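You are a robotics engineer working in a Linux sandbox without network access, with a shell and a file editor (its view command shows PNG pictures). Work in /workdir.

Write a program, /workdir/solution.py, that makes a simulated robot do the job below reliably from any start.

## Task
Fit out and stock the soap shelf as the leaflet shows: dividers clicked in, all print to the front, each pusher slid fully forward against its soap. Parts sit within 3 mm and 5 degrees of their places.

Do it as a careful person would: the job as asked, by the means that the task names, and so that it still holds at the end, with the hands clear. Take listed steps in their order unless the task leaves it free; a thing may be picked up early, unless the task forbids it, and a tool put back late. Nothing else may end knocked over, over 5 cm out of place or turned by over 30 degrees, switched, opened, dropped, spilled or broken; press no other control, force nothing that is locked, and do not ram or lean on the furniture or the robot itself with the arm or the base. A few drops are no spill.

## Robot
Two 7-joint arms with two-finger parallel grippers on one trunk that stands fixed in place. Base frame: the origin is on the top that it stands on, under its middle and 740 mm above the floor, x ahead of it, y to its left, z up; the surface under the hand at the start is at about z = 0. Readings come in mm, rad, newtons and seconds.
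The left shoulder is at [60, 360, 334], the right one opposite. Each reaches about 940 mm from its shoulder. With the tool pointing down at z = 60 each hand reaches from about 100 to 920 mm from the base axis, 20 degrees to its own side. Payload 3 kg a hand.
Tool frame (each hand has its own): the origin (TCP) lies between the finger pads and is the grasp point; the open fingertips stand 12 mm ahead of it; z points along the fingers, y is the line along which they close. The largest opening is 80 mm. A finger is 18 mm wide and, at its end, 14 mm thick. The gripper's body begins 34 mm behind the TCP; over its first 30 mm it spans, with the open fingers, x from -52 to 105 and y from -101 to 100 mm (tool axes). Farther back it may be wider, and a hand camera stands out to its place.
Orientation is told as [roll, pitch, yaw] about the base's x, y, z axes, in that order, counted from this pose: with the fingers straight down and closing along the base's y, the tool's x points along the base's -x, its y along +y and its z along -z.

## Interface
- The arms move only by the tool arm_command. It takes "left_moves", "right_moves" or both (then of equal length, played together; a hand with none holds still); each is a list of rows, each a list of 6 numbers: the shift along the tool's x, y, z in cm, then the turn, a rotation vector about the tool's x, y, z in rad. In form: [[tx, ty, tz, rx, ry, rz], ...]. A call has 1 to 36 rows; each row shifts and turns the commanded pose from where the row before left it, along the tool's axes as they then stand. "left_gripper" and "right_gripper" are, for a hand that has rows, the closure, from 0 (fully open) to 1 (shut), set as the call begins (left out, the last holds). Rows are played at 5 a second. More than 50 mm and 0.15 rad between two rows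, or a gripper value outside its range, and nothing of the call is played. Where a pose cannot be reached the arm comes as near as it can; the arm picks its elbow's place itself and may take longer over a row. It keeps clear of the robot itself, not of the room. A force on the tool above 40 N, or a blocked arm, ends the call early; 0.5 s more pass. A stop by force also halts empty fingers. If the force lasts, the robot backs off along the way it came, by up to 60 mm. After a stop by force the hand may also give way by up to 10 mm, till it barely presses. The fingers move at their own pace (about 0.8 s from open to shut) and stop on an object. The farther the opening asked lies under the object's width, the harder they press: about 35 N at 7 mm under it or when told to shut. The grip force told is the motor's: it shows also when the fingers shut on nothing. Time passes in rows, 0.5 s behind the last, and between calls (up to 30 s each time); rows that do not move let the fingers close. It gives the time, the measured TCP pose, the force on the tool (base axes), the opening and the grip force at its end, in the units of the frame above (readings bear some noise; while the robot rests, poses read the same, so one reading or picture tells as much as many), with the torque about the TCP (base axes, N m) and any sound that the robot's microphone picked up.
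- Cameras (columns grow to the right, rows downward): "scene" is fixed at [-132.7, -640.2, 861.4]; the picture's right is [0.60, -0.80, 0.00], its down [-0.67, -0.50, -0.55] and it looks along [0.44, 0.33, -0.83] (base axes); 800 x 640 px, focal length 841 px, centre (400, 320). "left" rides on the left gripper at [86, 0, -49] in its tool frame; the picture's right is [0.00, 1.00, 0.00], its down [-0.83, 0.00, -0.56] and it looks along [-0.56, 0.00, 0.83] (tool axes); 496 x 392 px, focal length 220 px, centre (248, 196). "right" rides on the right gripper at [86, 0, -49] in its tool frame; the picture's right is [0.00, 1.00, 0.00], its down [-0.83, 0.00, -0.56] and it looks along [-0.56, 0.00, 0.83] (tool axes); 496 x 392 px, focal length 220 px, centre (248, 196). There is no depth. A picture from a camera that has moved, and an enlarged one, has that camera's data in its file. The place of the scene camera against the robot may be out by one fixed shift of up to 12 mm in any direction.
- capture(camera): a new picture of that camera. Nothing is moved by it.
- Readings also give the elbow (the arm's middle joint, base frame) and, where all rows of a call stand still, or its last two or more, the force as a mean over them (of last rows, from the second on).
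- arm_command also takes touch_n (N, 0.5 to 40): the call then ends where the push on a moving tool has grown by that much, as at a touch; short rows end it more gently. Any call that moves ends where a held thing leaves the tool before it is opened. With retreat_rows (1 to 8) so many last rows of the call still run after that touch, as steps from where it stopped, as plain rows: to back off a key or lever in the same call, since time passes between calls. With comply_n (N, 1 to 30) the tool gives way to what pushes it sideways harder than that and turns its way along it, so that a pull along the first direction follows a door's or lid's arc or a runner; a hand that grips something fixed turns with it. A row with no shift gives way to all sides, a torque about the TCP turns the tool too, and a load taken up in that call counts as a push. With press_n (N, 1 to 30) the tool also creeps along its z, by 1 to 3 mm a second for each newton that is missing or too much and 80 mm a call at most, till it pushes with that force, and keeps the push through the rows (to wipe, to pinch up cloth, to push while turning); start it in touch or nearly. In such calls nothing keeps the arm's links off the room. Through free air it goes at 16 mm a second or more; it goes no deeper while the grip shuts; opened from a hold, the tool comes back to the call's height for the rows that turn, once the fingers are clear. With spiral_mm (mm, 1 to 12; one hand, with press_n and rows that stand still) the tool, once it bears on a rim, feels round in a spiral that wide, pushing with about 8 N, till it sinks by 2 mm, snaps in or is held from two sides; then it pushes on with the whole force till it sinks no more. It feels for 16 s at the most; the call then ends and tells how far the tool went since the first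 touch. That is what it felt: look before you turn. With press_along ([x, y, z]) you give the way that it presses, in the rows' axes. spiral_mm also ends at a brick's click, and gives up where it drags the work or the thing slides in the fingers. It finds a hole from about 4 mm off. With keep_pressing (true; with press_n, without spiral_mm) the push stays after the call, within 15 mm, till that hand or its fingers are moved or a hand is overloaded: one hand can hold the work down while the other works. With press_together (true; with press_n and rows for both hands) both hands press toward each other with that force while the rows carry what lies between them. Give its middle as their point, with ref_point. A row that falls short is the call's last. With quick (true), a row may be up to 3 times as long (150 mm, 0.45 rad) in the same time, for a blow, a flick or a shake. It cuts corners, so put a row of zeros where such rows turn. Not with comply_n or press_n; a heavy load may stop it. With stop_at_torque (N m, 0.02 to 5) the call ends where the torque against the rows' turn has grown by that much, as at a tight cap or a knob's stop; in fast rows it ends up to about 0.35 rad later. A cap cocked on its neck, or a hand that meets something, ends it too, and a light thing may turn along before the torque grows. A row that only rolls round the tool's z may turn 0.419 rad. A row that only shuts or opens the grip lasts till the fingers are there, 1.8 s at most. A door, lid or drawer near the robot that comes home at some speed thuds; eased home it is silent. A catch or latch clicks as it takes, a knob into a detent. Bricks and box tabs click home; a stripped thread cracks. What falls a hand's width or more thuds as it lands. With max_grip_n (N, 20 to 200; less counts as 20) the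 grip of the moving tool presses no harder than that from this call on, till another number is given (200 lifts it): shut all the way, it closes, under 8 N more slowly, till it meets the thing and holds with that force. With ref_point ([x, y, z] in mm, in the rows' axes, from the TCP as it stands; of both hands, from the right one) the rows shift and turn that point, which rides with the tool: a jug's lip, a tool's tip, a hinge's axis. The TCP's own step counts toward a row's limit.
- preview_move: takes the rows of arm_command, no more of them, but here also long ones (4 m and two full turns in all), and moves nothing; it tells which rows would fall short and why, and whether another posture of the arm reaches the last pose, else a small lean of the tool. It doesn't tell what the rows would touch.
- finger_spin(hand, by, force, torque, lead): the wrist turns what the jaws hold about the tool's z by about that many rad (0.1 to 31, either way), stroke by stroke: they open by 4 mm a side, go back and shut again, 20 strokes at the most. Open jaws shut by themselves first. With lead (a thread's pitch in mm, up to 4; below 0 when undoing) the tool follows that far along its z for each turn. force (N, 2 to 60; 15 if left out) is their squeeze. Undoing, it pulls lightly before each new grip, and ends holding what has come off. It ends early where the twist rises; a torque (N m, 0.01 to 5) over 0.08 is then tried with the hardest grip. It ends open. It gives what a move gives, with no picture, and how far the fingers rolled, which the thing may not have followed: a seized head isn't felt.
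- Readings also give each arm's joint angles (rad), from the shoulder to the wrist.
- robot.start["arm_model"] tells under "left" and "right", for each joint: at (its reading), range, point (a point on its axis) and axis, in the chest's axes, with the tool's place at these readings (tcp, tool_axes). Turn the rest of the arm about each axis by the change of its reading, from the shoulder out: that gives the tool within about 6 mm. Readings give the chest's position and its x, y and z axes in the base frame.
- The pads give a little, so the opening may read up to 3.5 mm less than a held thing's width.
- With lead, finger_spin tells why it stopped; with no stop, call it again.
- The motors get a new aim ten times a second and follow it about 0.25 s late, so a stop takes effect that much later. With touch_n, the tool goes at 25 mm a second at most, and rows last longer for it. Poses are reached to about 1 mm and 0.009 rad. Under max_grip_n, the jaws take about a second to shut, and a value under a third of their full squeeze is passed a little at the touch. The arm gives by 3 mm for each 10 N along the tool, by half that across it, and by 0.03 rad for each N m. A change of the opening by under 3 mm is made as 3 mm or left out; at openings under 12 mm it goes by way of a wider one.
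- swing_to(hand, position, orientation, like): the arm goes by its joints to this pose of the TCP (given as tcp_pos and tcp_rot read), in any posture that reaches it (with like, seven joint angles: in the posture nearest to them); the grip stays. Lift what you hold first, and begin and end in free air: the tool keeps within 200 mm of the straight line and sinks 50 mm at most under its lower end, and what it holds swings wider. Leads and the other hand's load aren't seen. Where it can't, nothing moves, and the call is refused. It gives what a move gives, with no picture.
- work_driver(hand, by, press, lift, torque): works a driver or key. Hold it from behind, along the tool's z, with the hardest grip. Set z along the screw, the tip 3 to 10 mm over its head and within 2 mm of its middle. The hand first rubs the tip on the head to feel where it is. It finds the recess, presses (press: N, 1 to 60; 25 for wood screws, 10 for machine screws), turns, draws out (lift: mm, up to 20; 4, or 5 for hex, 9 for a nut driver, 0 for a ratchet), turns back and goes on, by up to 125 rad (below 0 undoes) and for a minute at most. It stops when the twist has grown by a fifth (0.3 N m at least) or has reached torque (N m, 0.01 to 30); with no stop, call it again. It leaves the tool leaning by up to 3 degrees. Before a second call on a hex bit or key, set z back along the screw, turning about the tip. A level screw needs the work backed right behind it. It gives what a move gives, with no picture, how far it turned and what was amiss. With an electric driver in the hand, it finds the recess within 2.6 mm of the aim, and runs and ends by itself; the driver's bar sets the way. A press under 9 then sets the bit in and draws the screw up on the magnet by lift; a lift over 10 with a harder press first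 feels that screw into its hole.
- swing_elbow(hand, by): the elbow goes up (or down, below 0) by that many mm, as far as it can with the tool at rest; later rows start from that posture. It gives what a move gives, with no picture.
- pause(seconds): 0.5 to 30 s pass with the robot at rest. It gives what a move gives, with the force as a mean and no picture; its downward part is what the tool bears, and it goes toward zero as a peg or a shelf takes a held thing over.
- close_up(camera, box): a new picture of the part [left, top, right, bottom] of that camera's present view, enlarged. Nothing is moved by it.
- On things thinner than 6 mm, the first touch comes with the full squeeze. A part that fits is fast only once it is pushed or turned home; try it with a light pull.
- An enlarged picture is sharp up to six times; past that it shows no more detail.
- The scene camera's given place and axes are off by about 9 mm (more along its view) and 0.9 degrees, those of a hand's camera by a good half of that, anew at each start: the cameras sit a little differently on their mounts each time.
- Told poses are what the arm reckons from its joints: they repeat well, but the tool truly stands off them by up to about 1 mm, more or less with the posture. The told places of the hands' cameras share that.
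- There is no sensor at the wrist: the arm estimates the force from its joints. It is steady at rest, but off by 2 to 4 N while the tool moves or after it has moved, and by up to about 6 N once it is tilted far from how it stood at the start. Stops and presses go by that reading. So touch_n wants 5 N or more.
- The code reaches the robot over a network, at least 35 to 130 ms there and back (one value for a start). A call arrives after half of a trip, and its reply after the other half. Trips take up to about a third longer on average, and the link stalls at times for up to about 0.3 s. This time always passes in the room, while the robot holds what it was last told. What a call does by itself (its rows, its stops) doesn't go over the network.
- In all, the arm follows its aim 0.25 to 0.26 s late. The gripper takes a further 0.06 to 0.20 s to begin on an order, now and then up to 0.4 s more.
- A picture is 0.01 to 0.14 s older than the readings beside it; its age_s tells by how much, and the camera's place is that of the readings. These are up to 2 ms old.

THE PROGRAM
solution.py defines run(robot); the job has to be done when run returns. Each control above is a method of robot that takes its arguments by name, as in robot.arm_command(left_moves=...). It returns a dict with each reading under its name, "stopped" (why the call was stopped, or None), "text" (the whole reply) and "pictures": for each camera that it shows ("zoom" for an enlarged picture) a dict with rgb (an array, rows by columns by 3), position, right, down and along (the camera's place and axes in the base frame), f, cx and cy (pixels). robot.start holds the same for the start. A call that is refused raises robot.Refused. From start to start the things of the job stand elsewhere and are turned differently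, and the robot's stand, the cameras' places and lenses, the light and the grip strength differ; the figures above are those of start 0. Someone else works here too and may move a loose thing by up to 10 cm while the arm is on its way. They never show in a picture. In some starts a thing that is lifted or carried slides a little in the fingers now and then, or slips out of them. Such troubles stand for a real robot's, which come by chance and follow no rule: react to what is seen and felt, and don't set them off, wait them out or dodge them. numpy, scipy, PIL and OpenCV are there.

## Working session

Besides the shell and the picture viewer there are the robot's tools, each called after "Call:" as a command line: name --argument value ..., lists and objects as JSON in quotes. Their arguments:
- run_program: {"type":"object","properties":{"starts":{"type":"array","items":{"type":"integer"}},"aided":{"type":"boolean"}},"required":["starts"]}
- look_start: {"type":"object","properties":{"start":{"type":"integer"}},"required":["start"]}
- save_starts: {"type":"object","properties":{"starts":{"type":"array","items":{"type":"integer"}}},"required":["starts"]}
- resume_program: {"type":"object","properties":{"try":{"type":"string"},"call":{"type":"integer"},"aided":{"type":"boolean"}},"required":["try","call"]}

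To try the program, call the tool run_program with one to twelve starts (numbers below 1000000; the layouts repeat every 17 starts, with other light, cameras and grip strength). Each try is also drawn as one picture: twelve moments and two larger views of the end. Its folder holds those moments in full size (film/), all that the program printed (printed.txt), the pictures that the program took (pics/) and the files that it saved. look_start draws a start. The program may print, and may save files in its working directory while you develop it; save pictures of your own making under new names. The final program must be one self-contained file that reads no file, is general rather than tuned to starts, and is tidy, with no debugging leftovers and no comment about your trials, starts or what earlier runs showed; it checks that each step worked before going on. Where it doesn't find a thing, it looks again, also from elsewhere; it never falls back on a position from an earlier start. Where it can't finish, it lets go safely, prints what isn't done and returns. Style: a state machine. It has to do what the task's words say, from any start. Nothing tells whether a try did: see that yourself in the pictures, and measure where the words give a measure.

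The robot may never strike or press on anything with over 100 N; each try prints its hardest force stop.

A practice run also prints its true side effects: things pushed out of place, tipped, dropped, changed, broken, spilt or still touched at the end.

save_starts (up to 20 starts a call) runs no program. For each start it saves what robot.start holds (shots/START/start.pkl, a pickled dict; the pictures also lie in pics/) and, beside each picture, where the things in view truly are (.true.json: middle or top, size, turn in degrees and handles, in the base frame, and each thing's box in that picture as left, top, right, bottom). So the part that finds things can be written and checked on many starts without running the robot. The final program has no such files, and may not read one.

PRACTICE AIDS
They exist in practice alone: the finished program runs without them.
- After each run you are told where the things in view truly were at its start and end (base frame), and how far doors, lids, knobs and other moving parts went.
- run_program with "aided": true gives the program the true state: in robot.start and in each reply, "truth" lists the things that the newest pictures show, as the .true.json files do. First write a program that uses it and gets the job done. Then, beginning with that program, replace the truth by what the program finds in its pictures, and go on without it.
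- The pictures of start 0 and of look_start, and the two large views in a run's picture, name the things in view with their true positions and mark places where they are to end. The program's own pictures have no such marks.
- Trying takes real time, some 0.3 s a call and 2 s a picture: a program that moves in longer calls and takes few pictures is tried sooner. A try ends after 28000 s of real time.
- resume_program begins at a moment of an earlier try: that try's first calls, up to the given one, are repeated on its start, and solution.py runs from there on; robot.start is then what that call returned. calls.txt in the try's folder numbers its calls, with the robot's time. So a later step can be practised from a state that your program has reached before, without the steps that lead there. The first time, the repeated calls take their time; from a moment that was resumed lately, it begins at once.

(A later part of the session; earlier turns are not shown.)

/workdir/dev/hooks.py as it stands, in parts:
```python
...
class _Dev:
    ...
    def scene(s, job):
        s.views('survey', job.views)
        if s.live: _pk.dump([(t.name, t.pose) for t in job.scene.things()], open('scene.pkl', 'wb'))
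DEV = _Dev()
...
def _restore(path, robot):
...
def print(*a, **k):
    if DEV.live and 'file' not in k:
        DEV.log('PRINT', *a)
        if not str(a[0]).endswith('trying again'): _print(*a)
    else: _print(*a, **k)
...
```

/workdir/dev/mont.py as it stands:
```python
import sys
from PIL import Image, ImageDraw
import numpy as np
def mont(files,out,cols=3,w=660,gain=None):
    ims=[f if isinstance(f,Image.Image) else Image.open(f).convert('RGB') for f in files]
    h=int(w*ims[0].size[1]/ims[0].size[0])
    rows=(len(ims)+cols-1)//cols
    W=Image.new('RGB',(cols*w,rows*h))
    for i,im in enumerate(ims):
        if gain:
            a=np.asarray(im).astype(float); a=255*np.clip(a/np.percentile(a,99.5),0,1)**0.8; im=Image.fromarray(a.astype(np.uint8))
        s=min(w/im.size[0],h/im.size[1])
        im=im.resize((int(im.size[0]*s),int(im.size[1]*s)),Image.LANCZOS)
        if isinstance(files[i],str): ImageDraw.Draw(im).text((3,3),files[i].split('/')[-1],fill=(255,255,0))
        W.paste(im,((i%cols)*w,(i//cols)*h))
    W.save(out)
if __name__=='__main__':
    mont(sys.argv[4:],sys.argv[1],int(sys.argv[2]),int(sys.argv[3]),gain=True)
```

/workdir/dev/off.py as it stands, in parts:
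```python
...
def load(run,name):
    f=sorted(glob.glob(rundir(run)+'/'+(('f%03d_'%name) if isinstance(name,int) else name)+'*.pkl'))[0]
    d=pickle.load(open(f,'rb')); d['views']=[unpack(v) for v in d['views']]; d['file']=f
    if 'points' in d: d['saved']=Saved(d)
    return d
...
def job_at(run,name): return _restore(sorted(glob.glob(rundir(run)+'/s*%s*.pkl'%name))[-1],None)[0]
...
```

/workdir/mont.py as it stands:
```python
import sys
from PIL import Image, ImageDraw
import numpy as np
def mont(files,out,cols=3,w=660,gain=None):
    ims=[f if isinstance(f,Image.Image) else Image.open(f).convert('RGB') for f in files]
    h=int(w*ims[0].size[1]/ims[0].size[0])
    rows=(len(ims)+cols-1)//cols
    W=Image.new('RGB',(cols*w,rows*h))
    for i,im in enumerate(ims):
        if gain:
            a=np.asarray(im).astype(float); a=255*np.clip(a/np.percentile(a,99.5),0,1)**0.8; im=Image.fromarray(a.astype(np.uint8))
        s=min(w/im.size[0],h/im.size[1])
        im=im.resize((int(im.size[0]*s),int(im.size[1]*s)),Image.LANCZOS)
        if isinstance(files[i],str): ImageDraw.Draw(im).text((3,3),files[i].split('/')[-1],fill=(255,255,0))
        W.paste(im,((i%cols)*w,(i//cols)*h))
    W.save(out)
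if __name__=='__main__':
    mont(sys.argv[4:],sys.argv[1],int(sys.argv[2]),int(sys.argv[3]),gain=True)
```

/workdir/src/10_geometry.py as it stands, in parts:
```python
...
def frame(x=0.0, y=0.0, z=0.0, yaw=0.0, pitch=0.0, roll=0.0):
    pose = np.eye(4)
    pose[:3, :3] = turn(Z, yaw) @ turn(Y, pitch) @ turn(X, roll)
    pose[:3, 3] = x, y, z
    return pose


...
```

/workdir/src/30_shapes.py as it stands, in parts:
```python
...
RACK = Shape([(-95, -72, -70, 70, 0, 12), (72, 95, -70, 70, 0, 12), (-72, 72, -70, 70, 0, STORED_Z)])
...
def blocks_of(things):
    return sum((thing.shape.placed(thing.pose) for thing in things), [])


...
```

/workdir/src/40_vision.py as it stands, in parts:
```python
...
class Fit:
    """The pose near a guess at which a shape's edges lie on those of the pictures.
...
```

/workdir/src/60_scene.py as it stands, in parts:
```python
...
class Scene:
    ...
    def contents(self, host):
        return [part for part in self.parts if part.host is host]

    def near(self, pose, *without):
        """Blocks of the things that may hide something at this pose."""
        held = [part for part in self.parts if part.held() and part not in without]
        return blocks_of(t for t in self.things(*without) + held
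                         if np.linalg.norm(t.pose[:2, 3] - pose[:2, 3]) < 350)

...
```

```bash
cd /workdir; cat src/40_vision.py
```

```text
# ------------------------------------------------------------------------------------ vision

BEARINGS = np.arange(8) * np.pi / 8
TABLE_TINT = np.array([0.08, -0.2, 0.0], np.float32)
PAINTS = {   # from log(red / green), log(blue / green) and log brightness against the table
    'green': lambda u, v, l: ramp(u, -0.08, -0.16) * ramp(u, -0.5, -0.4) * ramp(v, -0.3, -0.45),
    'lemon': lambda u, v, l: (ramp(v, -0.5, -0.8) * ramp(u, -0.03, 0.04)
                              * ramp(u + 0.085 * v, 0.15, 0.09)),
    'rose': lambda u, v, l: ramp(u, 0.15, 0.3) * ramp(v, -0.15, -0.05),
    'ocean': lambda u, v, l: ramp(v - u, 0.42, 0.58),
    'orange': lambda u, v, l: ramp(u, 0.42, 0.55) * ramp(v, -0.42, -0.52),
    'red': lambda u, v, l: ramp(u, 0.4, 0.6) * ramp(v, -0.55, -0.45) * ramp(v, -0.08, -0.17),
    'white': lambda u, v, l: ramp(np.hypot(u + 0.02, v - 0.03), 0.2, 0.13) * ramp(l, -0.6, -0.4),
    'pale': lambda u, v, l: ramp(np.hypot(u, v + 0.03), 0.3, 0.2) * ramp(l, -1.0, -0.8),
    'slate': lambda u, v, l: (ramp(l, -0.15, -0.35) * ramp(v - u - 0.45 * l, -0.03, 0.07)
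                              * ramp(v - u, 0.6, 0.45)),
    'dark': lambda u, v, l: ramp(l, -0.4, -0.7) * ramp(v - u, -0.3, -0.15) * ramp(v - u, 0.6, 0.45),
}


def log_colours(rgb):
    a = np.log(cv2.GaussianBlur(rgb.astype(np.float32), (0, 0), 0.9) + 6)
    return np.dstack([a[..., 0] - a[..., 1], a[..., 2] - a[..., 1], a.mean(2)])


def sample(image, pixels):
    """Values of an image at an array of pixel positions."""
    flat = pixels.reshape(-1, 2).astype(np.float32)
    padded = np.resize(flat, (len(flat) // 4096 + 1, 4096, 2))
    values = cv2.remap(image, padded, None, cv2.INTER_LINEAR, borderMode=cv2.BORDER_REPLICATE)
    return values.reshape(-1, *image.shape[2:])[:len(flat)].reshape(
        pixels.shape[:-1] + image.shape[2:])


class Camera:
    """What is learnt about one hand camera: its seat on the hand and how it renders the table."""

    def __init__(self, picture):
        self.f, self.size = picture['f'], np.array(picture['rgb'].shape[1::-1])
        self.drawn = frame(86.0, 0.0, -49.0, pitch=-0.5975) @ frame(yaw=np.pi / 2)
        self.mount = self.drawn.copy()
        self.table = None

    def window(self, tool, points):
        """The smallest part of the present view, in its own proportions, that holds the points."""
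        local = apply(inverse(tool @ self.mount), points)
        pixels = local[:, :2] / np.maximum(local[:, 2:], 1) * self.f + self.size / 2
        low, high = (np.clip(p, 0, self.size) for p in (pixels.min(0) - 8, pixels.max(0) + 8))
        half = self.size / 2 * np.clip(((high - low) / self.size).max(), 1 / 6, 1)
        middle = np.clip((low + high) / 2, half, self.size - half)
        return [int(round(p)) for p in (*(middle - half), *(middle + half))]


class View:
    """One picture of a hand camera, with the pose of the hand and what stood in its way."""

    def __init__(self, picture, camera, tool_position, hands):
        self.camera, self.rgb, self.hands = camera, picture['rgb'], hands
        axes = orthonormal(np.column_stack([picture['right'], picture['down'], picture['along']]))
        self.tool = np.eye(4)
        self.tool[:3, :3], self.tool[:3, 3] = axes @ camera.drawn[:3, :3].T, tool_position
        self.f = picture['f']
        self.centre = np.array([picture['cx'], picture['cy']]) - 0.5
        self.size = np.array(self.rgb.shape[1::-1])

    @property
    def pose(self):
        return self.tool @ self.camera.mount

    def project(self, points):
        """Pixels of points, and whether they lie within the picture."""
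        local = apply(inverse(self.pose), points)
        depth = np.maximum(local[..., 2:], 1e-3)
        pixels = local[..., :2] / depth * self.f + self.centre
        return pixels, ((pixels > 3) & (pixels < self.size - 4) & (depth > 15)).all(-1)

    def sees(self, points, blocks=()):
        pixels, inside = self.project(points)
        inside[inside] = ~Solids(self.hands + list(blocks)).hide(points[inside], self.pose[:3, 3])
        return pixels, inside

    def soft(self):
        return np.sqrt(cv2.GaussianBlur(self.rgb.astype(np.float32), (0, 0), 0.7) + 4)

    def edges(self):
        """For each bearing, a picture of the edges across it, from 0 to 255."""
        gx, gy = (cv2.Sobel(self.soft, -1, *d) / 8 for d in ((1, 0), (0, 1)))
        slopes = (gx * np.float32(np.cos(a)) + gy * np.float32(np.sin(a)) for a in BEARINGS)
        strength = np.sqrt([cv2.transform(s * s, np.ones((1, 3))) for s in slopes])
        return np.uint8(255 * np.tanh(np.maximum(strength - 0.5 * np.roll(strength, 4, 0), 0) / 0.4))

    def tint(self):
        return np.float16(log_colours(self.rgb) - self.camera.table + TABLE_TINT)

    def clear(self):
        """Which pixels the robot's own hands leave clear."""
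        v, u = np.mgrid[:self.size[1]:8, :self.size[0]:8]
        rays = np.dstack([(np.dstack([u, v]) - self.centre) / self.f, np.ones(u.shape)])
        hidden = Solids(self.hands).hide(apply(self.pose, rays * 300), self.pose[:3, 3])
        hidden = cv2.resize(np.float32(hidden), tuple(map(int, self.size)))
        return np.uint8(cv2.dilate(hidden, np.ones((9, 9))) == 0)

    def cue(self, name):
        """A picture of how much each pixel looks like a paint, or like a whole face or ridge of it."""
        if name == 'ridge':
            light = np.float32(self.tint[..., 2])
            peak = cv2.morphologyEx(light, cv2.MORPH_TOPHAT, np.ones((7, 7)))
            return ramp(peak, 0.05, 0.2) * self.cue('white') * ramp(light, -0.1, 0.1)
        if name.startswith('whole '):
            paint = self.cue(name[6:])
            closed = cv2.morphologyEx(paint, cv2.MORPH_CLOSE, np.ones((5, 5)))
            return np.maximum(closed, np.float32(ndimage.binary_fill_holes(closed > 0.4)))
        if name == 'flavour':
            return np.maximum.reduce([self.cue(paint) for paint in FLAVOURS])
        return np.float32(PAINTS[name](*np.moveaxis(np.float32(self.tint), -1, 0)))

    def patches(self):
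        """The numbers of the patches of even colour; 0 at their borders."""
        slope = sum(cv2.Sobel(self.soft, -1, *d) ** 2 for d in ((1, 0), (0, 1))).sum(2)
        return ndimage.label(slope < max(2.5, 7 * np.median(slope)))[0]

    def render(self, blocks):
        """For each pixel the depth of the nearest of the blocks, and its number (-1 for none)."""
        depth, number = np.full(self.size[::-1], 1e4, np.float32), np.full(self.size[::-1], -1)
        for k, (pose, block) in enumerate(blocks):
            seat = inverse(self.pose) @ pose
            corners = apply(seat, list(itertools.product(*np.reshape(block, (3, 2)))))
            pixels = corners[:, :2] / np.maximum(corners[:, 2:], 1) * self.f + self.centre
            (u0, v0), (u1, v1) = np.clip([pixels.min(0), pixels.max(0) + 2], 0, self.size).astype(int)
            if corners[:, 2].max() > 1 and u0 < u1 and v0 < v1:
                u, v = ((np.arange(a, b, dtype=np.float32) - np.float32(c)) / np.float32(self.f)
                        for a, b, c in zip((u0, v0), (u1, v1), self.centre))
                enter, leave = 0, depth[v0:v1, u0:u1]
                for axis, eye, limits in zip(np.float32(seat[:3, :3].T), inverse(seat)[:3, 3],
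                                             np.reshape(block, (3, 2))):
                    ray = axis[0] * u + axis[1] * v[:, None] + axis[2]
                    ray[ray == 0] = 1e-6
                    a, b = (np.float32(limit - eye) / ray for limit in limits)
                    enter, leave = np.maximum(enter, np.minimum(a, b)), np.minimum(leave, np.maximum(a, b))
                hit = enter < leave
                depth[v0:v1, u0:u1][hit], number[v0:v1, u0:u1][hit] = enter[hit], k
        return depth, number

    def edges_near(self, tolerance):
        """The pictures of the edges, widened by so many pixels."""
        size = 2 * int(tolerance) + 1
        return np.array([cv2.blur(cv2.dilate(layer, np.ones((size, size), np.uint8)), (size, size))
                         for layer in self.edges])

    def learn_table(self):
        """Take the table's colour from a wide view of it."""
        points = np.mgrid[100:500:10, -600:600:10, 0:1].reshape(3, -1).T.astype(float)
        pixels, seen = self.sees(points)
        self.camera.table = np.median(sample(log_colours(self.rgb), pixels[seen]), 0)


class Ground:
    """A grid over a part of the table, in which upright things are looked for."""

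    def __init__(self, x0, x1, y0, y1, cell):
        self.cell = cell
        self.xy = np.moveaxis(np.mgrid[x0:x1:cell, y0:y1:cell], 0, -1).astype(float)

    def column(self, views, cue, heights):
        """How well each cell could carry a column of that look, judged by all the views."""
        total, count = np.zeros((2, len(heights), *self.xy.shape[:2]), np.float32)
        for view in views:
            look = view.cue(cue)
            for k, z in enumerate(heights):
                pixels, inside = view.project(np.dstack([self.xy, np.full(self.xy.shape[:2], z)]))
                clear = sample(view.clear, pixels[inside])
                total[k][inside] += clear * sample(look, pixels[inside])
                count[k][inside] += clear
        layers = total / np.maximum(count, 1)
        return (layers.min(0) + layers.mean(0)) / 2

    def stencil(self, rectangles, yaw, rim):
        """Weights that reward a footprint and punish the rim around it."""
        reach = int((np.hypot(*abs(np.array(rectangles)).reshape(-1, 2, 2).max((0, 2))) + rim)
                    / self.cell) + 2
        xy = np.moveaxis(np.mgrid[-reach:reach + 1, -reach:reach + 1], 0, -1) * self.cell
        x, y = np.moveaxis(xy @ turn(Z, yaw)[:2, :2], -1, 0)
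        out = np.min([np.maximum(np.maximum(x0 - x, x - x1), np.maximum(y0 - y, y - y1))
                      for x0, x1, y0, y1 in rectangles], 0)
        inner = ramp(out, self.cell / 2, -self.cell / 2)
        outer = ramp(out, rim / 3, rim / 2) * ramp(out, rim + self.cell, rim)
        return np.float32(inner / inner.sum() - outer / outer.sum())

    def spots(self, footprints, rim, yaws, count, spacing, allowed=None):
        """The places, as (score, pose), where footprints (column, rectangles) fit best."""
        best, best_yaw = np.full(self.xy.shape[:2], -1.0), np.zeros(self.xy.shape[:2])
        for yaw in yaws:
            score = np.mean([cv2.filter2D(column, -1, self.stencil(rectangles, yaw, rim),
                                          borderType=cv2.BORDER_CONSTANT)
                             for column, rectangles in footprints], 0)
            best_yaw[score > best] = yaw
            best = np.maximum(best, score)
        if allowed is not None:
            best[~allowed] = -1
        found = []
        for _ in range(count):
            cell = np.unravel_index(best.argmax(), best.shape)
            found.append((best[cell], frame(*self.xy[cell], 0, best_yaw[cell])))
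            best[np.linalg.norm(self.xy - self.xy[cell], axis=-1) < spacing] = -1
        return found

    def clear_of(self, blocks, margin, z=20):
        points = np.dstack([self.xy, np.full(self.xy.shape[:2], z)])
        return Solids(blocks).distance(points) > margin


def ground_round(point):
    x, y = point[:2]
    return Ground(x - 300, x + 300, y - 300, y + 300, 3.0)


class Trace:
    """The edge points of a shape that one view can see, and the picture's edges across them."""

    def __init__(self, view, shape, pose, blocks, pivot):
        self.view, self.seat = view, inverse(view.pose) @ pose
        pixels, seen = view.sees(apply(pose, shape.points), shape.placed(pose) + blocks)
        self.points, self.pixels = shape.points[seen], pixels[seen]
        self.kind = abs(shape.ways[seen]).argmax(1)
        local = apply(self.seat, self.points)
        slope = local[:, :2] / local[:, 2:]
        way = shape.ways[seen] @ self.seat[:3, :3].T
        self.along = unit(way[:, :2] - slope * way[:, 2:] + 1e-9)
        self.across = self.along[:, ::-1] * (-1, 1)
        pull = np.c_[self.across, -(self.across * slope).sum(1)] @ self.seat[:3, :3]
        pull *= view.f / local[:, 2:]
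        self.levers = self.points - pivot
        self.jacobian = np.c_[pull, np.cross(self.levers, pull)]

    def worth(self, chosen, changes, edges):
        """How much edge the chosen points meet after each of many changes of the pose."""
        levers = self.levers[chosen]
        motion = np.concatenate([np.tile(np.eye(3)[:, None], (1, len(levers), 1)),
                                 np.cross(np.eye(3)[:, None], levers)]) @ self.seat[:3, :3].T
        local = np.float32(apply(self.seat, self.points[chosen])) + (
            np.float32(changes) @ np.float32(motion).reshape(6, -1)).reshape(len(changes), -1, 3)
        scale = np.float32(self.view.f) / np.maximum(local[..., 2], 1)
        u, v = (np.clip(local[..., k] * scale + (self.view.centre[k] + 0.5), 0,
                        self.view.size[k] - 1).astype(int) for k in (0, 1))
        bearing = np.arctan2(self.across[chosen, 1], self.across[chosen, 0])
        return edges[np.rint(bearing / BEARINGS[1]).astype(int) % 8, v, u] / np.float32(255)

    def nearest(self, reach):
        """Offset in pixels of the likeliest edge from each point, and whether there is one."""
        offsets = np.arange(-reach - 2, reach + 2.25, 0.5)
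        line = self.pixels[:, None] + offsets[:, None] * self.across[:, None]
        values = sum(sample(self.view.soft, line + k * self.along[:, None])
                     for k in (-1.5, 0, 1.5)) / 3
        strength = np.linalg.norm(values[:, 4:] - values[:, :-4], axis=2) / 2
        offsets, middle = offsets[3:-3], strength[:, 1:-1]
        peaks = middle * ((middle >= strength[:, 2:]) & (middle >= strength[:, :-2]))
        best = (np.sqrt(peaks) * np.exp(-(offsets / reach) ** 2)).argmax(1)
        a, b, c = (strength[np.arange(len(best)), best + k] for k in range(3))
        fine = np.clip((a - c) / np.minimum(2 * (a - 2 * b + c), -1e-6), -1, 1)
        return offsets[best] + fine / 2, peaks[np.arange(len(best)), best] > 0.12


def fair_weights(traces):
    """Weights of the edge points by which the short edges count about as much as the long ones."""
    kind = np.concatenate([t.kind for t in traces])
    weights = 1 / (np.bincount(kind)[kind] + 0.1 * len(kind))
    return weights / weights.sum()


def robust_step(jacobian, error, spread, drift, floor=0.3):
    """The change that explains the errors best while the whole change stays within the spread."""
    step = np.zeros(len(spread))
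    for _ in range(5):
        rest = error - jacobian @ step
        noise = max(floor, 1.5 * np.median(abs(rest)))
        weight = 1 / (1 + (rest / noise / 2) ** 2) ** 2 / (3 * noise) ** 2
        normal = jacobian.T @ (jacobian * weight[:, None]) + np.diag(1 / spread ** 2)
        step = np.linalg.solve(normal, jacobian.T @ (weight * error) - drift / spread ** 2)
    return step


class Fit:
    """The pose near a guess at which a shape's edges lie on those of the pictures.

    The spread tells how far off the guess may be: three shifts and three turns in the shape's
    axes, about the pivot. Support is the share of visible edge points that found their edge.
    """

    def __init__(self, views, shape, guess, spread, blocks=(), pivot=(0, 0, 0)):
        self.views, self.shape, self.guess = views, shape, guess
        self.blocks, self.pivot = list(blocks), np.array(pivot, float)
        self.spread = np.maximum(np.array(spread, float), 1e-5)
        self.change, self.support, self.marks = np.zeros(6), 0.0, []
        self.visible = sum(len(trace.points) for trace in self.traces())
        if self.visible:
            self.search()
            for reach in (3, 2, 2):
                self.refine(reach)

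    @property
    def pose(self):
        return self.guess @ frame(*self.pivot) @ nudge(self.change) @ frame(*-self.pivot)

    def traces(self):
        traces = [Trace(v, self.shape, self.pose, self.blocks, self.pivot) for v in self.views]
        traces = [t for t in traces if len(t.points)]
        return traces if sum(len(t.points) for t in traces) > 12 else []

    def search(self):
        """Try many poses within the spread, keeping the best while the tolerance narrows."""
        random, traces = np.random.default_rng(0), self.traces()
        swings = [np.percentile(np.linalg.norm(t.jacobian * self.spread, axis=1), 80) for t in traces]
        weights = fair_weights(traces)
        drawn = np.bincount(random.choice(len(weights), 400, p=weights), minlength=len(weights))
        drawn = np.split(drawn, np.cumsum([len(t.points) for t in traces]))
        tries = random.uniform(-1, 1, (1500, 6)) * self.spread
        tries[0] = 0
        scan = np.linspace(-1, 1, 81)[:, None] * self.spread
        for share in (1 / 8, 1 / 16, 1 / 32, 1 / 64, 1 / 128):
            score = -0.5 * ((tries / self.spread) ** 2).sum(1)
            for trace, swing, count in zip(traces, swings, drawn):
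                if count.any():
                    edges = trace.view.edges_near(min(swing * share + 0.5, 20))
                    score += trace.worth(count > 0, tries, edges) @ count[count > 0]
            best = tries[np.argsort(-score)[:20]]
            if max(swings) * share < 0.5:
                break
            near = best.repeat(40, 0) + random.normal(0, share, (800, 6)) * self.spread
            lines = [np.where(np.arange(6) == axis, scan, best[0]) for axis in range(6)]
            tries = np.clip(np.concatenate([best, near, *lines]), -self.spread, self.spread)
        self.change = best[0]

    def refine(self, reach):
        traces = self.traces()
        found = [t.nearest(reach) for t in traces]
        if sum(good.sum() for _, good in found) < 8:
            self.support = 0.0
            return
        self.marks = [(t.view, t.points[good], t.across[good],
                       t.pixels[good] + offset[good, None] * t.across[good])
                      for t, (offset, good) in zip(traces, found)]
        jacobian = np.concatenate([t.jacobian for t in traces])
        offset, good = (np.concatenate(part) for part in zip(*found))
        step = robust_step(jacobian[good], offset[good], self.spread / 2, self.change)
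        self.change += step
        tolerance = np.maximum(1.3, 0.3 * np.linalg.norm(jacobian[:, :3], axis=1))
        self.support = fair_weights(traces) @ (good & (abs(offset - jacobian @ step) < tolerance))


def steady_fit(views, shape, guess, spread, blocks):
    """A fit that takes a thing to have stayed where it was, unless it fits clearly better elsewhere."""
    fit = Fit(views, shape, guess, np.minimum(spread, 2), blocks)
    if fit.support > 0.88 or max(spread) <= 2:
        return fit
    moved = Fit(views, shape, guess, spread, blocks)
    margin = 0.05 + 40 / max(fit.visible, 1) if fit.support > 0.6 else 0
    return moved if moved.support > fit.support + margin else fit


def calibrate(camera, shelf, marks):
    """Settle the camera's seat and the shelf's pose on edge marks from several hand poses."""
    spread = np.array([5, 5, 12, 0.01, 0.01, 0.01, 30, 30, 0.3, 0.2])

    def errors(x):
        camera.mount = camera.drawn @ nudge(x[:6])
        pose = shelf @ frame(*x[6:])
        return np.concatenate([((pixels - view.project(apply(pose, points))[0]) * across).sum(1)
                               for view, points, across, pixels in marks])

    x = np.r_[step_of(inverse(camera.drawn) @ camera.mount), 0, 0, -shelf[2, 3], 0]
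    shelf, x[8] = raised(shelf, -shelf[2, 3]), 0
    for _ in range(3):
        error = errors(x)
        jacobian = np.column_stack([(error - errors(x + d)) / 1e-4 for d in np.eye(10) * 1e-4])
        x += robust_step(jacobian / 3, error / 3, spread, x, floor=0.6)
    camera.mount = camera.drawn @ nudge(x[:6])
    return shelf @ frame(*x[6:])


FRONT = frame(pitch=-np.pi / 2)
PRINTS = {   # the middle of the telling part of the print, facing along z, and its half sizes
    BOX: (frame(z=BOX.height), 9, 23),
    TICKET: (frame(-1.5, -13, 22) @ FRONT, 8, 10.5),
    SIGN: (frame(-1.5, 0, 129) @ FRONT, 11, 80),
}


def word_picture(flavour):
    ink = np.zeros((80, 400), np.uint8)
    cv2.putText(ink, flavour.upper(), (10, 60), cv2.FONT_HERSHEY_DUPLEX, 2, 255, 7)
    left, top, width, height = cv2.boundingRect(ink)
    word = np.float32(ink[top:top + height, left:left + width]) * (-1 if flavour == 'lemon' else 1)
    return cv2.GaussianBlur(cv2.resize(word, (68, 15), interpolation=cv2.INTER_AREA), (0, 0), 0.9)


def read_print(views, part, pose, blocks):
    """How well the pictures show a part's print as it would be at this pose; NaN if out of sight.

    A box is known by the name on its top, a ticket by its white label, the sign by its letters.
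    """
    middle, height, width = PRINTS[part.shape]
    face, scores = pose @ middle, []
    x, y = np.mgrid[height:-height:-0.5, width:-width:-0.5]
    points = apply(face, np.dstack([x, y, 0 * x]))
    for view in views:
        slant = unit(view.pose[:3, 3] - face[:3, 3]) @ face[:3, 2]
        if slant > 0.3 and view.sees(points[::5, ::5].reshape(-1, 3), blocks)[1].mean() > 0.8:
            pixels = view.project(points)[0]
            if part.shape is BOX:
                lid = sample(view.soft.sum(2), pixels)
                scores.append(cv2.matchTemplate(lid, word_picture(part.flavour),
                                                cv2.TM_CCOEFF_NORMED).max())
            else:
                pale = sample(view.cue('pale'), pixels).mean()
                scores.append(min(1.0, pale * (3 if part.shape is SIGN else 1.3)))
    return max(scores, default=np.nan)
```

```bash
cd /workdir; ls runs/060_start434 | grep -a "^v_" | tr '\n' ' '; cat dev/hooks.py | head -120
```

```text
v_round0119.pkl v_round0134.pkl v_round0232.pkl v_round0261.pkl v_round0276.pkl v_round0369.pkl v_round0397.pkl v_round0412.pkl v_round0451.pkl v_round0488.pkl v_round0525.pkl v_round0555.pkl v_round0596.pkl v_round0611.pkl v_round0648.pkl v_round0686.pkl v_round0724.pkl v_round0761.pkl v_round0799.pkl v_round0881.pkl v_round1130.pkl v_round1268.pkl v_round1288.pkl v_round1742.pkl v_round1759.pkl v_round1813.pkl v_survey.pkl 

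import pickle as _pk, time as _time, os as _os
from PIL import Image as _Image, ImageDraw as _Draw
np.set_printoptions(precision=2, suppress=True, linewidth=200)
class _Dev:
    n = 0; t = 0.0; truth = None; live = False; calls = 0; opts = {}; quiet = False
    def start(s, robot):
        s.live = True; s.t0 = _time.time(); s.robot = robot
        s.truth = robot.start.get('truth')
        _pk.dump(robot.start, open('start.pkl', 'wb'))
    def log(s, *a):
        if not s.live:
            if not s.quiet: print(*a)
            return
        with open('log.txt', 'a') as f: print(*a, file=f)
    def reply(s, arm, r):
        s.t = r['time_s']; s.calls += 1
        keep = [l for l in r['text'].split('\n') if not l.startswith(('left_', 'right_', 'time_s', 'chest', 'left joints', 'right joints')) and l.strip()]
        s.text = ' | '.join(keep)
    def glide(s, arm, target, stopped, options):
        e = arm.pose[:3, 3] - target[:3, 3]; r = Rotation.from_matrix(arm.pose[:3, :3] @ target[:3, :3].T).as_rotvec() * 1e3
        s.log('    glide', arm.side[0], target[:3, 3].round(1), 'err', e.round(1), r.round(), 'F', arm.force.round(), 'w', arm.width, options or '', s.text.replace('the force on the tool changed by as much as was asked', 'TOUCH').split('; the commanded')[0][:200])
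    def swing(s, arm, q, pose, stopped):
        dq = abs(arm.q - q).max()
        if dq > 0.05 or stopped or len(s.text) > 150: s.log('    swing', arm.side[0], pose[:3, 3].round(), q, 'dq %.2f' % dq, stopped or '', s.text[:250])
    def refused(s, arm, space, why, q):
        c, r = arm.chain.balls(q[None], space.on_tool); d = cdist(c[0], space.other_centres) - space.other_radii - r[:, None]
        s.log('refused', str(why)[:24], arm.side[0], arm.q, q, 'other', arm.other.q, 'room %.0f' % space.gaps(q[None]).min(), 'gap %.0f' % d.min(), [int(k) for k in np.unravel_index(d.argmin(), d.shape)])
    def verdict(s, job):
        try: s.robot.capture(camera='scene')
        except Exception: pass
        r = s.robot.capture(camera='scene'); T = r.get('truth')
        if not T: return
        _pk.dump(T, open('end_truth.pkl', 'wb')); out = []; shelf = job.scene.shelf.pose
        for step in job.steps:
            for pl in step:
                if pl.shape is PUSHER: continue
                kind = {DIVIDER: 'divider', STOP: 'front stop', SIGN: 'sign', BOX: '%s soap box' % pl.flavour, TICKET: '%s soap ticket' % pl.flavour}[pl.shape]
                seat = pl.seat.copy()
                if pl.shape is BOX: seat[0, 3] = -56 if 'first' in pl.name else -24
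                want = apply(shelf @ seat, pl.shape.middle); c = [t for t in T if kind in t['name'] and 'centre' in t]
                t = min(c, key=lambda t: np.linalg.norm(t['centre'] - want)) if c else None
                if t is None or np.linalg.norm(t['centre'] - want) > 25: out.append(pl.name + ' ?'); continue
                d = t['centre'] - want; yaw = (t['yaw'] + 90 - np.degrees(yaw_of(shelf)) + 180) % 360 - 180
                if pl.shape in (DIVIDER, STOP): yaw = (yaw + 90) % 180 - 90
                if np.linalg.norm(d) > 2.4 or t['tilt'] > 3 or abs(yaw) > 3: out.append('%s %s tilt %s yaw %.0f' % (pl.name, d.round(1), t['tilt'], yaw))
        s.log('VERDICT', out)
    def state(s, job, state):
        s.now = state.__name__
        s.log('== %s  call %d t=%.0f real=%.0f' % (state.__name__, s.count, s.t, _time.time() - getattr(s, 't0', 0)))
        if s.live and state.__name__ not in ('survey', 'calibrate', 'take_stock'): _snapshot(job, state)
    def found(s, thing, pose):
        if pose is not None and thing.shape in (DIVIDER, STOP, SIGN, BOX, TICKET) and thing.seat is not None: s.held(thing)
        s.log('  found', thing.name, None if pose is None else (pose[:3, 3].round(1), round(float(np.degrees(yaw_of(pose))), 1)))
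    def pack(s, v):
        return dict(rgb=v.rgb, tool=v.tool, f=v.f, centre=v.centre, hands=v.hands, mount=v.camera.mount, table=v.camera.table)
    def fit(s, name, fit, save=True):
        s.n += 1
        s.log('   fit %03d' % s.n, name, 'sup %.2f n %d' % (fit.support, fit.visible), 'd', fit.change[:3], (fit.change[3:] * 1e3).round(1))
        if s.live and save:
            shape = [k for k, v in globals().items() if v is fit.shape]
            _pk.dump(dict(views=[s.pack(v) for v in fit.views], shape=shape[0] if shape else None, guess=fit.guess, pose=fit.pose, spread=fit.spread, blocks=fit.blocks, pivot=fit.pivot,
                          points=fit.shape.points, ways=fit.shape.ways, own=fit.shape.placed(np.eye(4))), open('f%03d_%s.pkl' % (s.n, name.replace(' ', '_')), 'wb'))
    def true_of(s, part):
        kind = {DIVIDER: 'divider', STOP: 'front stop', SIGN: 'sign', BOX: '%s soap box' % part.flavour, TICKET: '%s soap ticket' % part.flavour}[part.shape]
        c = [t for t in s.truth or [] if kind in t['name'] and 'centre' in t]
        return min(c, key=lambda t: np.linalg.norm(t['centre'] - part.middle())) if c else None
    def held(s, part):
        t = s.true_of(part)
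        if t:
            d = (t['centre'] - part.middle()) @ part.pose[:3, :3]
            s.log('   TRUE', part.name, 'd', d.round(1), 'tilt', t['tilt'], 'believed %.1f' % np.degrees(np.arccos(min(1, part.pose[2, 2]))), 'OFF' if np.linalg.norm(d) > 2.5 else '')
    def offset(s, job): return np.eye(4)
    def look(s, name, job, arm, part, pose):
        if s.opts.get('looks'):
            s.fit(name, Fit([arm.look(apply(pose, part.shape.corners))], part.shape, pose, (2, 2, 1, .02, .02, .02), job.scene.near(pose, part), pivot=(inverse(pose) @ arm.pose)[:3, 3]))
    def views(s, name, views):
        if s.live: _pk.dump(dict(views=[s.pack(v) for v in views]), open('v_%s.pkl' % name, 'wb'))
    def scene(s, job):
        s.views('survey', job.views)
        if s.live: _pk.dump([(t.name, t.pose) for t in job.scene.things()], open('scene.pkl', 'wb'))
DEV = _Dev()

class _Counting:
    def __init__(s, robot): s._r = robot; s.start = robot.start; s.Refused = robot.Refused
    def __getattr__(s, name):
        f = getattr(s._r, name)
        def call(*a, **k):
            DEV.count += 1
            r = f(*a, **k)
            if 'truth' in r and r['truth']: DEV.truth = r['truth']
            return r
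        return call
DEV.count = 0
def _named():
    return {id(v): k for k, v in globals().items() if isinstance(v, (type, Shape)) and not k.startswith('_') and getattr(v, '__module__', '').split('.')[0] not in ('scipy', 'builtins')}
def _snapshot(job, state):
    names = _named()
    class P(_pk.Pickler):
        def persistent_id(s, o):
            if isinstance(o, _Counting): return 'ROBOT'
            if isinstance(o, View): return 'NONE'
            return names.get(id(o))
    with open('s%04d_%s.pkl' % (DEV.count, state.__name__), 'wb') as f: P(f).dump((job, state.__name__, DEV.count, DEV.n))
def _restore(path, robot):
    class U(_pk.Unpickler):
        def persistent_load(s, k): return robot if k == 'ROBOT' else None if k == 'NONE' else globals()[k]
    job, name, DEV.count, DEV.n = U(open(path, 'rb')).load()
    if not hasattr(job, 'dislodged'):
        import os
        job.dislodged = []
        st = _pk.load(open(os.path.dirname(path) + '/start.pkl', 'rb'))
        for a in job.arms: a.chain = Chain(st, a.side)
        for k, v in dict(leaning={}, leans=collections.defaultdict(list), inspections=0, setbacks=0).items():
            if not hasattr(job, k): setattr(job, k, v)
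    if not hasattr(job, 'misses'): job.misses = collections.Counter()
    return job, name
def run(robot):
    DEV.start(robot); robot = _Counting(robot)
```

```bash
cd /workdir; cat src/68_crew.py; sed -n 20,156p src/45_fallen.py
```

```text
# ------------------------------------------------------------------------ both arms together

OUTLOOKS = (((430, 390, 0.6), (430, 100, 0.6)), ((400, 480, 0.2), (330, 200, 0.15)),
            ((260, 330, -0.1), (540, 20, 0.75)))


class Crew:
    """The two arms among the things: how they get about, meet and look round."""

    def __init__(self, robot):
        self.arms = left, right = Arm(robot, 'left'), Arm(robot, 'right')
        left.other, right.other = right, left
        self.scene = Scene()
        self.unseen = [unseen(0, 440, -700, 700, 165), unseen(440, 740, -700, 700, 275)]

    def obstacles(self, *without):
        return self.scene.things(*without) + self.unseen

    def go(self, arm, path):
        """Bring the tool to the end of a path, in a posture from which rows can follow it back."""
        things = self.obstacles()
        postures, costs = Space(arm, things, arm.balls()).postures(path)
        costs = costs + 0.4 * np.linalg.norm(postures - arm.q, axis=1)
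        for _ in range(4):
            if np.isfinite(costs).any():
                q = postures[costs.argmin()]
                if arm.travel(things, q, path[-1]) and (len(path) == 1 or arm.can_follow(path[-2::-1])):
                    return True
                costs[abs(postures - q).max(1) < 0.3] = np.inf
        return False

    def park(self, arm, busy_at=frame(400)):
        """Send an arm to rest; after the other one, should that be in its way."""
        def rests(one):
            q = one.rest_for(busy_at)
            return abs(one.q - q).max() < 0.2 or one.travel(self.obstacles(), q, one.chain.tool_pose(q))

        if not (rests(arm) or rests(arm.other) and rests(arm)):
            raise Trouble(f'the {arm.side} arm finds no way to its rest')

    def visit(self, arm, poses):
        """Go to the first of these poses that the arm reaches with ease."""
        space = Space(arm, self.obstacles(), arm.balls())
        return any((space.postures([pose])[1] < 2.5).any() and self.go(arm, [pose]) for pose in poses)

    def back_off(self):
        """Take the hands apart if they are together, and up if they are among the things."""
        for arm in sorted(self.arms, key=lambda arm: arm.load is not None):
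            if not arm.load and apart(arm.pose, arm.other.pose)[0] < 190:
                arm.glide(behind(arm.pose, 90), 15)
            from_body = min(((arm.pose[:3, 3] - one.chain.shoulder) * (1, 1, 0) for one in self.arms),
                            key=np.linalg.norm)
            for aside in (0, 5, 8, 15):
                missing = SAFE_Z - Space(arm, self.obstacles(), arm.balls()).lowest(arm.q[None])[0]
                if missing > 15:
                    arm.glide(frame(*aside * unit(from_body)) @ arm.pose, touch_n=7)
                    arm.glide(above(arm.pose, min(30, missing)), 8)
                    arm.glide(raised(arm.pose, max(0, missing - 30)), 20)

    def meet(self, giver, tools):
        """Hold the load out, and bring the other hand behind one of these tool poses on it."""
        for q, pose, tool in meetings(giver, tools, self.obstacles())[:4]:
            self.park(giver.other, pose)
            if (giver.travel(self.obstacles(), q, pose)
                    and self.go(giver.other, path_from(giver.load.pose @ tool, 110, behind))):
                return True
        return False

    def look_over(self, outlooks):
        """Views of the whole table."""
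        views = []
        for arm in sorted(self.arms, key=lambda arm: -arm.outward * arm.pose[1, 3]):
            self.park(arm)
        for arm in (arm for arm in self.arms if not arm.load):
            for x, y, pitch in outlooks:
                if self.go(arm, [frame(x, y * arm.outward, 480, pitch=pitch) @ FINGERS_DOWN]):
                    views += arm.look_widely()
            if arm.camera.table is None:
                arm.look().learn_table()
            self.park(arm)
        return views

    def look_across(self, arm):
        """A view, if one can be had, of the flat side of a held plate from the other hand."""
        bearing = np.arctan2(arm.pose[1, 1], arm.pose[0, 1])
        poses = [viewpoint(arm.load.middle(), distance, bearing + swerve + side, lean)
                 for lean in (-35, -20) for swerve in (0.5, -0.5, 0, 0.9, -0.9)
                 for side in (0, np.pi) for distance in (300, 380)]
        if not self.visit(arm.other, poses):
            return []
        view = arm.other.look(arm.load.corners(12))
        self.park(arm.other, arm.pose)
        return [view]

    def look_round(self, point, distance, corners=None):
        """Views of a point from all sides, whole or enlarged to some corners."""
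        views, yaws = [], [2.4, 0.8, -0.8, -2.4]
        for arm in sorted(self.arms, key=lambda arm: -arm.outward * point[1]):
            if not arm.load and len(views) < 3:
                self.park(arm.other, frame(*point))
                for yaw in sorted(yaws, key=lambda yaw: yaw * np.sign(yaw_of(arm.pose @ FINGERS_DOWN)),
                                  reverse=True):
                    poses = [viewpoint(point, distance + more, yaw + swerve, lean)
                             for lean in (-15, 0, 20) for more in (0, 70) for swerve in (0, 0.4, -0.4)]
                    if self.visit(arm, poses):
                        views.append(arm.look(corners))
                        yaws.remove(yaw)
        DEV.views('round%04d' % DEV.count, views)  # dev
        return views


class Hunt:
    """The search for a part in any pose, by the patches of its paint that nothing else explains."""

    def __init__(self, views, part, things):
        self.views, self.shape = list(views), part.shape
        self.blocks, self.table = blocks_of(things), table_under(things)
        self.maps = [self.votes(view, part, things) for view in views]

    def votes(self, view, part, things):
        """Pictures of the known things' depth, and of what speaks for (+1) or against the part."""
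        paint, owners = paints_of(part)[0], [t for t in things for _ in t.shape.blocks]
        depth, number = view.render(self.blocks + view.hands)
        hands = len(view.hands)
        alike = [paint in paints_of(t) for t in owners] + [True] * hands + [False]
        printed = [(t.shape in (LEAFLET, ARM_BASE) and part.shape is not SIGN)
                   or (t.shape, t.flavour) == (BOX, paint) for t in owners]
        printed = np.array(printed + [False] * (hands + 1))
        surface = np.array([k + 1 if t.shape is SHELF else 0 for k, t in enumerate(owners)]
                           + [0] * (hands + 1))
        patches = view.patches()
        counts = np.zeros((patches.max() + 1, len(surface)))
        np.add.at(counts, (patches, surface[number]), np.array(alike)[number])
        explained = counts.max(1) > 0.75 * np.bincount(patches.ravel())
        nearest = ndimage.distance_transform_edt(patches == 0, return_indices=True)[1]
        news = np.float32(~explained[patches[tuple(nearest)]] & ~printed[number]
                          & (view.render([self.table])[1] == 0))
        own = view.cue(paint)
        if part.shape is DIVIDER:      # its sides take on the table's tone when it stands
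            own = ramp(own, 0.05, 0.45)
        elif part.shape is not STOP:
            print_on_it = cv2.dilate(own * news, np.ones((15, 15), np.uint8)) * view.cue('white')
            own = np.maximum(view.cue('whole ' + paint), print_on_it)
        return cv2.erode(depth, np.ones((3, 3), np.uint8)), own * (1 - AGAINST * news) + AGAINST

    def lookup(self, k, local, votes):
        """The votes at points in a camera's frame, and whether the points are in sight."""
        view, z = self.views[k], np.maximum(local[..., 2], 1)
        u, v = ((local[..., j] * np.float32(view.f) / z + np.float32(view.centre[j] + 0.5)) for j in (0, 1))
        inside = (u > 0) & (u < view.size[0]) & (v > 0) & (v < view.size[1])
        pixel = np.int32(v * inside) * view.size[0] + np.int32(u * inside)
        return votes.ravel()[pixel], inside & (z < self.maps[k][0].ravel()[pixel] + 3)

    def blurred(self, width, around):
        """The pictures of the votes, smoothed over so many mm at that point."""
        return [cv2.GaussianBlur(votes, (0, 0), np.clip(
                    width * view.f / np.linalg.norm(around - view.pose[:3, 3]), 0.5, 12))
                for view, (_, votes) in zip(self.views, self.maps)]

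    def poll(self, around, reach):
        """A grid of points over the table, and for each view its votes on them and which it sees."""
        grid = np.mgrid[-reach:reach:7, -reach:reach:7, 2:120:9].reshape(3, -1).T + around * (1, 1, 0)
        grid = grid[Solids([self.table]).distance(grid * (1, 1, 0)) < 10]
        votes, sights = np.zeros((2, len(self.views), len(grid)), np.float32)
        for k, picture in enumerate(self.blurred(5, around)):
            votes[k], sights[k] = self.lookup(k, np.float32(apply(inverse(self.views[k].pose), grid)), picture)
        return grid, votes * sights, sights

    def drop_dissenter(self, around, reach):
        """Leave out the view that alone speaks against the likeliest point, as glare may make it do."""
        _, votes, sights = self.poll(around, reach)
        worth = ((votes.sum(0) - votes + AGAINST) / (sights.sum(0) - sights + 1)).max(1)
        DEV.log('   dissenter', worth)  # dev
        del self.views[worth.argmax()], self.maps[worth.argmax()]

    def seeds(self, around, reach, count):
        """The points in space that most of the views speak for."""
        grid, votes, sights = self.poll(around, reach)
        worth, found = (votes.sum(0) + AGAINST) / (sights.sum(0) + 1), []
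        for _ in range(count):
            best = grid[worth.argmax()]
            found.append(best)
            worth[np.linalg.norm(grid - best, axis=1) < 28] = -9
        return np.array(found)

    def worth(self, rots, middles, blurred, solids):
        """How much the votes speak for each pose, less for hiding, sinking in or floating."""
        points, normals = self.shape.skin
        points, total, shown = points - np.float32(self.shape.middle), 0, 0
        normals = normals / (len(blurred) * abs(normals).sum(0).max() / 2)
        for k, votes in enumerate(blurred):
            seat = np.float32(inverse(self.views[k].pose))
            turned, shifts = (seat[:3, :3] @ rots).swapaxes(1, 2), np.float32(apply(seat, middles))
            area = np.maximum(-times(turned, unit(shifts)) @ normals.T, 0)
            vote, sight = self.lookup(k, points @ turned + shifts[:, None], votes)
            total, shown = total + (area * vote * sight).sum(1), shown + (area * sight).sum(1)
        outer = np.r_[points[::6], np.float32(self.shape.corners - self.shape.middle) * 0.9]
        outer = outer @ rots.swapaxes(1, 2) + middles[:, None]
        gap = np.minimum(solids.distance(outer), outer[..., 2])
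        return (total - 0.3 * ramp(shown, 0.1, 0)
                - 0.03 * np.clip(-gap, 0, 3).mean(1) - 0.01 * np.maximum(gap.min(1) - 5, 0))

    def roam(self, seed, solids):
        """Poses that start in all attitudes at a seed and improve by ever smaller random steps."""
        random, size = np.random.default_rng(0), np.linalg.norm(self.shape.high - self.shape.low)
        square = Rotation.create_group('O').as_matrix()[random.integers(24, size=1600)]
        rots = np.float32(np.r_[turn(Z, random.uniform(0, 7, 1600)) @ square,
                                Rotation.from_quat(random.normal(size=(800, 4))).as_matrix()])
        middles = np.float32(seed + random.normal(0, size / 8, (2400, 3)) * (1, 1, 0.3))
        for scale in (1, 0.8, 0.6, 0.45, 0.3, 0.2, 0.15, 0.1, 0.05, 0.03):
            keep, brood = int(3 + 40 * scale), int(min(30 / scale, 100))
            blurred = self.blurred(4 * scale, seed)
            best = np.argsort(-self.worth(rots, middles, blurred, solids))[:keep]
            noise = random.normal(0, scale, (keep * brood, 6)) * (random.random((keep * brood, 6)) < 0.5)
            noise[::brood] = 0
            turns = np.float32(Rotation.from_rotvec(noise[:, 3:] * 0.35).as_matrix())
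            rots = turns @ rots[best].repeat(brood, 0)
            middles = middles[best].repeat(brood, 0) + np.float32(noise[:, :3] * size / 7)
            worth = self.worth(rots, middles, blurred, solids).reshape(keep, brood)
            best = worth.argmax(1) + brood * np.arange(keep)
            rots, middles = rots[best], middles[best]
        poses = np.tile(np.eye(4), (len(rots), 1, 1))
        poses[:, :3, :3], poses[:, :3, 3] = orthonormal(np.float64(rots)), middles
        return list(poses @ frame(*-self.shape.middle))

    def run(self, around, reach, guesses):
        """The likeliest pose near a point or at one of the guesses, or None if none is likely."""
        shape, seeds = self.shape, self.seeds(around, reach, 4)
        spots = np.array([*seeds, *(pose[:3, 3] for pose in guesses)])
        near = Solids(self.blocks).gaps(spots).min(0) < np.linalg.norm(shape.high - shape.low)
        solids = Solids([self.table] + list(itertools.compress(self.blocks, near)))
        poses = [pose for seed in seeds for pose in self.roam(seed, solids)[:2]]
        if shape is STOP:
            poses += [pose @ frame(y=23, z=23, roll=np.pi / 2) for pose in poses[::2]]
        fits = [Fit(self.views, shape, pose, (5, 5, 5, 0.12, 0.12, 0.12), self.blocks, shape.middle)
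                for pose in poses + guesses]
        poses = np.float32([fit.pose @ frame(*shape.middle) for fit in fits])
        worth = self.worth(poses[:, :3, :3], poses[:, :3, 3], self.blurred(0.3, seeds[0]), solids)
        support = np.array([fit.support for fit in fits])
        DEV.log('   hunt', [(round(float(s), 2), round(float(f), 2)) for s, f in zip(worth, support)])  # dev
        guessed = np.arange(len(fits)) >= len(fits) - len(guesses)
        worth[guessed & (worth > -0.2) & (worth < 0.1)] = 0.1
        likely = (worth > 0.02) & (support > np.interp(worth, (0, 0.15, 0.3, 1), (0.82, 0.76, 0.59, 0.45)))
        best = (worth + support + likely).argmax()
        DEV.fit('hunt', fits[best])  # dev
        return fits[best].pose if likely[best] else None
```

```bash
cd /workdir/dev; cat > t130.py <<'E'
from off import *
DEV.quiet=True
run='060_start434'
job=job_at(run,'0085_choose'); true=job.scene.rack.pose.copy()
for rv,st in (('0119','0099_search'),('0232','0210_recover'),('0369','0349_recover'),('0397','0376_search'),('0451','0426_recover'),('0596','0575_search'),('0881','0862_recover')):
    j=job_at(run,st); sc=j.scene; V=load(run,'v_round'+rv)['views']
    out=[]
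    for name,pose in (('true',true),('f1',frame(352.6,0.1,0,0.068)),('f2',frame(125.9,154.8,0,-.2)),('f3',frame(359.5,-4.2,0))):
        sc.rack.seat=pose
        f=Fit(V,RACK,pose,(10,10,1,0,0,.08),sc.near(pose,sc.rack)+blocks_of(sc.contents(sc.rack)))
        out.append('%s %.2f n%d %s'%(name,f.support,f.visible,f.change[[0,1]].round()))
    print(rv,out)
# survey views of other runs
for d in sorted(glob.glob('/workdir/runs/060*'))+sorted(glob.glob('/workdir/runs/057*')):
    r=os.path.basename(d)
    try: j=_restore(sorted(glob.glob(d+'/s0*_next_step.pkl'))[0],None)[0]; V=load(r,'v_survey')['views']
    except Exception as e: print(r,e); continue
    sc=j.scene; out=[]
    for h in (sc.rack,sc.holder,sc.stand):
        f=Fit(V,h.shape,h.pose,(4,4,1,0,0,.03),sc.near(h.pose,h)+blocks_of(sc.contents(h)))
        out.append('%s %.2f n%d %s'%(h.name,f.support,f.visible,f.change[[0,1]].round()))
    print(r,out)
E
python3 t130.py
```

```text
0119 ['true 0.80 n2340 [ 0. -0.]', 'f1 0.53 n1629 [0. 6.]', 'f2 0.14 n929 [ 9. -5.]', 'f3 0.55 n1672 [-5.  6.]']
0232 ['true 0.84 n2214 [-0. -1.]', 'f1 0.33 n1666 [ -3. -13.]', 'f2 0.18 n932 [10. 10.]', 'f3 0.48 n1696 [ -8. -16.]']
0369 ['true 0.75 n2391 [ 0. -1.]', 'f1 0.53 n1878 [-1. 11.]', 'f2 0.11 n967 [13.  1.]', 'f3 0.59 n1915 [-5. 11.]']
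0397 ['true 0.72 n2626 [ 0. -2.]', 'f1 0.50 n2035 [-2. 10.]', 'f2 0.10 n1063 [11.  2.]', 'f3 0.52 n2096 [-10.  12.]']
0451 ['true 0.76 n2387 [-0. -2.]', 'f1 0.65 n1541 [-3. 12.]', 'f2 0.17 n933 [12.  4.]', 'f3 0.64 n1623 [-6. 11.]']
0596 ['true 0.72 n2619 [ 1. -0.]', 'f1 0.51 n2030 [-2. 11.]', 'f2 0.16 n1212 [13.  2.]', 'f3 0.58 n2094 [-6. 11.]']
0881 ['true 0.69 n958 [ 2. -0.]', 'f1 0.52 n749 [-0. -3.]', 'f2 0.20 n2369 [10.  8.]', 'f3 0.56 n729 [-4. -6.]']
060_start432 name '_restore' is not defined
060_start433 name '_restore' is not defined
060_start434 name '_restore' is not defined
060_start435 name '_restore' is not defined
060_start436 name '_restore' is not defined
060_start437 name '_restore' is not defined
060_start438 name '_restore' is not defined
060_start439 name '_restore' is not defined
060_start440 name '_restore' is not defined
060_start441 name '_restore' is not defined
060_start446 name '_restore' is not defined
060_start448 name '_restore' is not defined
057_start420 name '_restore' is not defined
057_start421 name '_restore' is not defined
057_start422 name '_restore' is not defined
057_start423 name '_restore' is not defined
057_start424 name '_restore' is not defined
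057_start425 name '_restore' is not defined
057_start426 name '_restore' is not defined
057_start427 name '_restore' is not defined
057_start428 name '_restore' is not defined
057_start429 name '_restore' is not defined
057_start430 name '_restore' is not defined
057_start431 name '_restore' is not defined
```

```bash
cd /workdir; grep -a "is not where it was" runs/0[3-6]*/log.txt | grep -a TROUBLE | sed 's/log.txt:TROUBLE//' | uniq -c | cut -c1-100 | head -50
```

```text
      1 runs/030_start16/ the sign is not where it was
      1 runs/030_start4/ the ocean ticket is not where it was
      1 runs/038_start4/ the ocean ticket is not where it was
      1 runs/038_start4/ the shelf is not where it was
      2 runs/038_start6/ the sign is not where it was
      1 runs/038_start9/ the sign is not where it was
      1 runs/040_start36/ the lemon ticket is not where it was
      1 runs/040_start36/ the sign is not where it was
      1 runs/040_start37/ the rose ticket is not where it was
      1 runs/040_start42/ the sign is not where it was
      1 runs/040_start44/ the lemon ticket is not where it was
      1 runs/040_start45/ the shelf is not where it was
      1 runs/041_start53/ the sign is not where it was
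      1 runs/042_start70/ the sign is not where it was
      1 runs/042_start72/ the shelf is not where it was
      1 runs/042_start74/ the sign is not where it was
      1 runs/043_start104/ the sign is not where it was
      1 runs/048_start108/ the shelf is not where it was
      1 runs/048_start110/ the sign is not where it was
      1 runs/048_start111/ the sign is not where it was
      1 runs/048_start113/ the shelf is not where it was
      1 runs/051_start205/ the sign is not where it was
      2 runs/051_start206/ the sign is not where it was
      1 runs/051_start214/ the ocean soap is not where it was
      2 runs/052_start308/ the sign is not where it was
      1 runs/054_start314/ the sign is not where it was
     29 runs/054_start323/ the divider is not where it was
      1 runs/054_start325/ the sign is not where it was
      1 runs/055_start325/ the sign is not where it was
      1 runs/055_start407/ the shelf is not where it was
      1 runs/056_start325/ the shelf is not where it was
      1 runs/057_start421/ the shelf is not where it was
      1 runs/057_start427/ the sign is not where it was
      1 runs/060_start433/ the sign is not where it was
      5 runs/060_start434/ the divider is not where it was
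```

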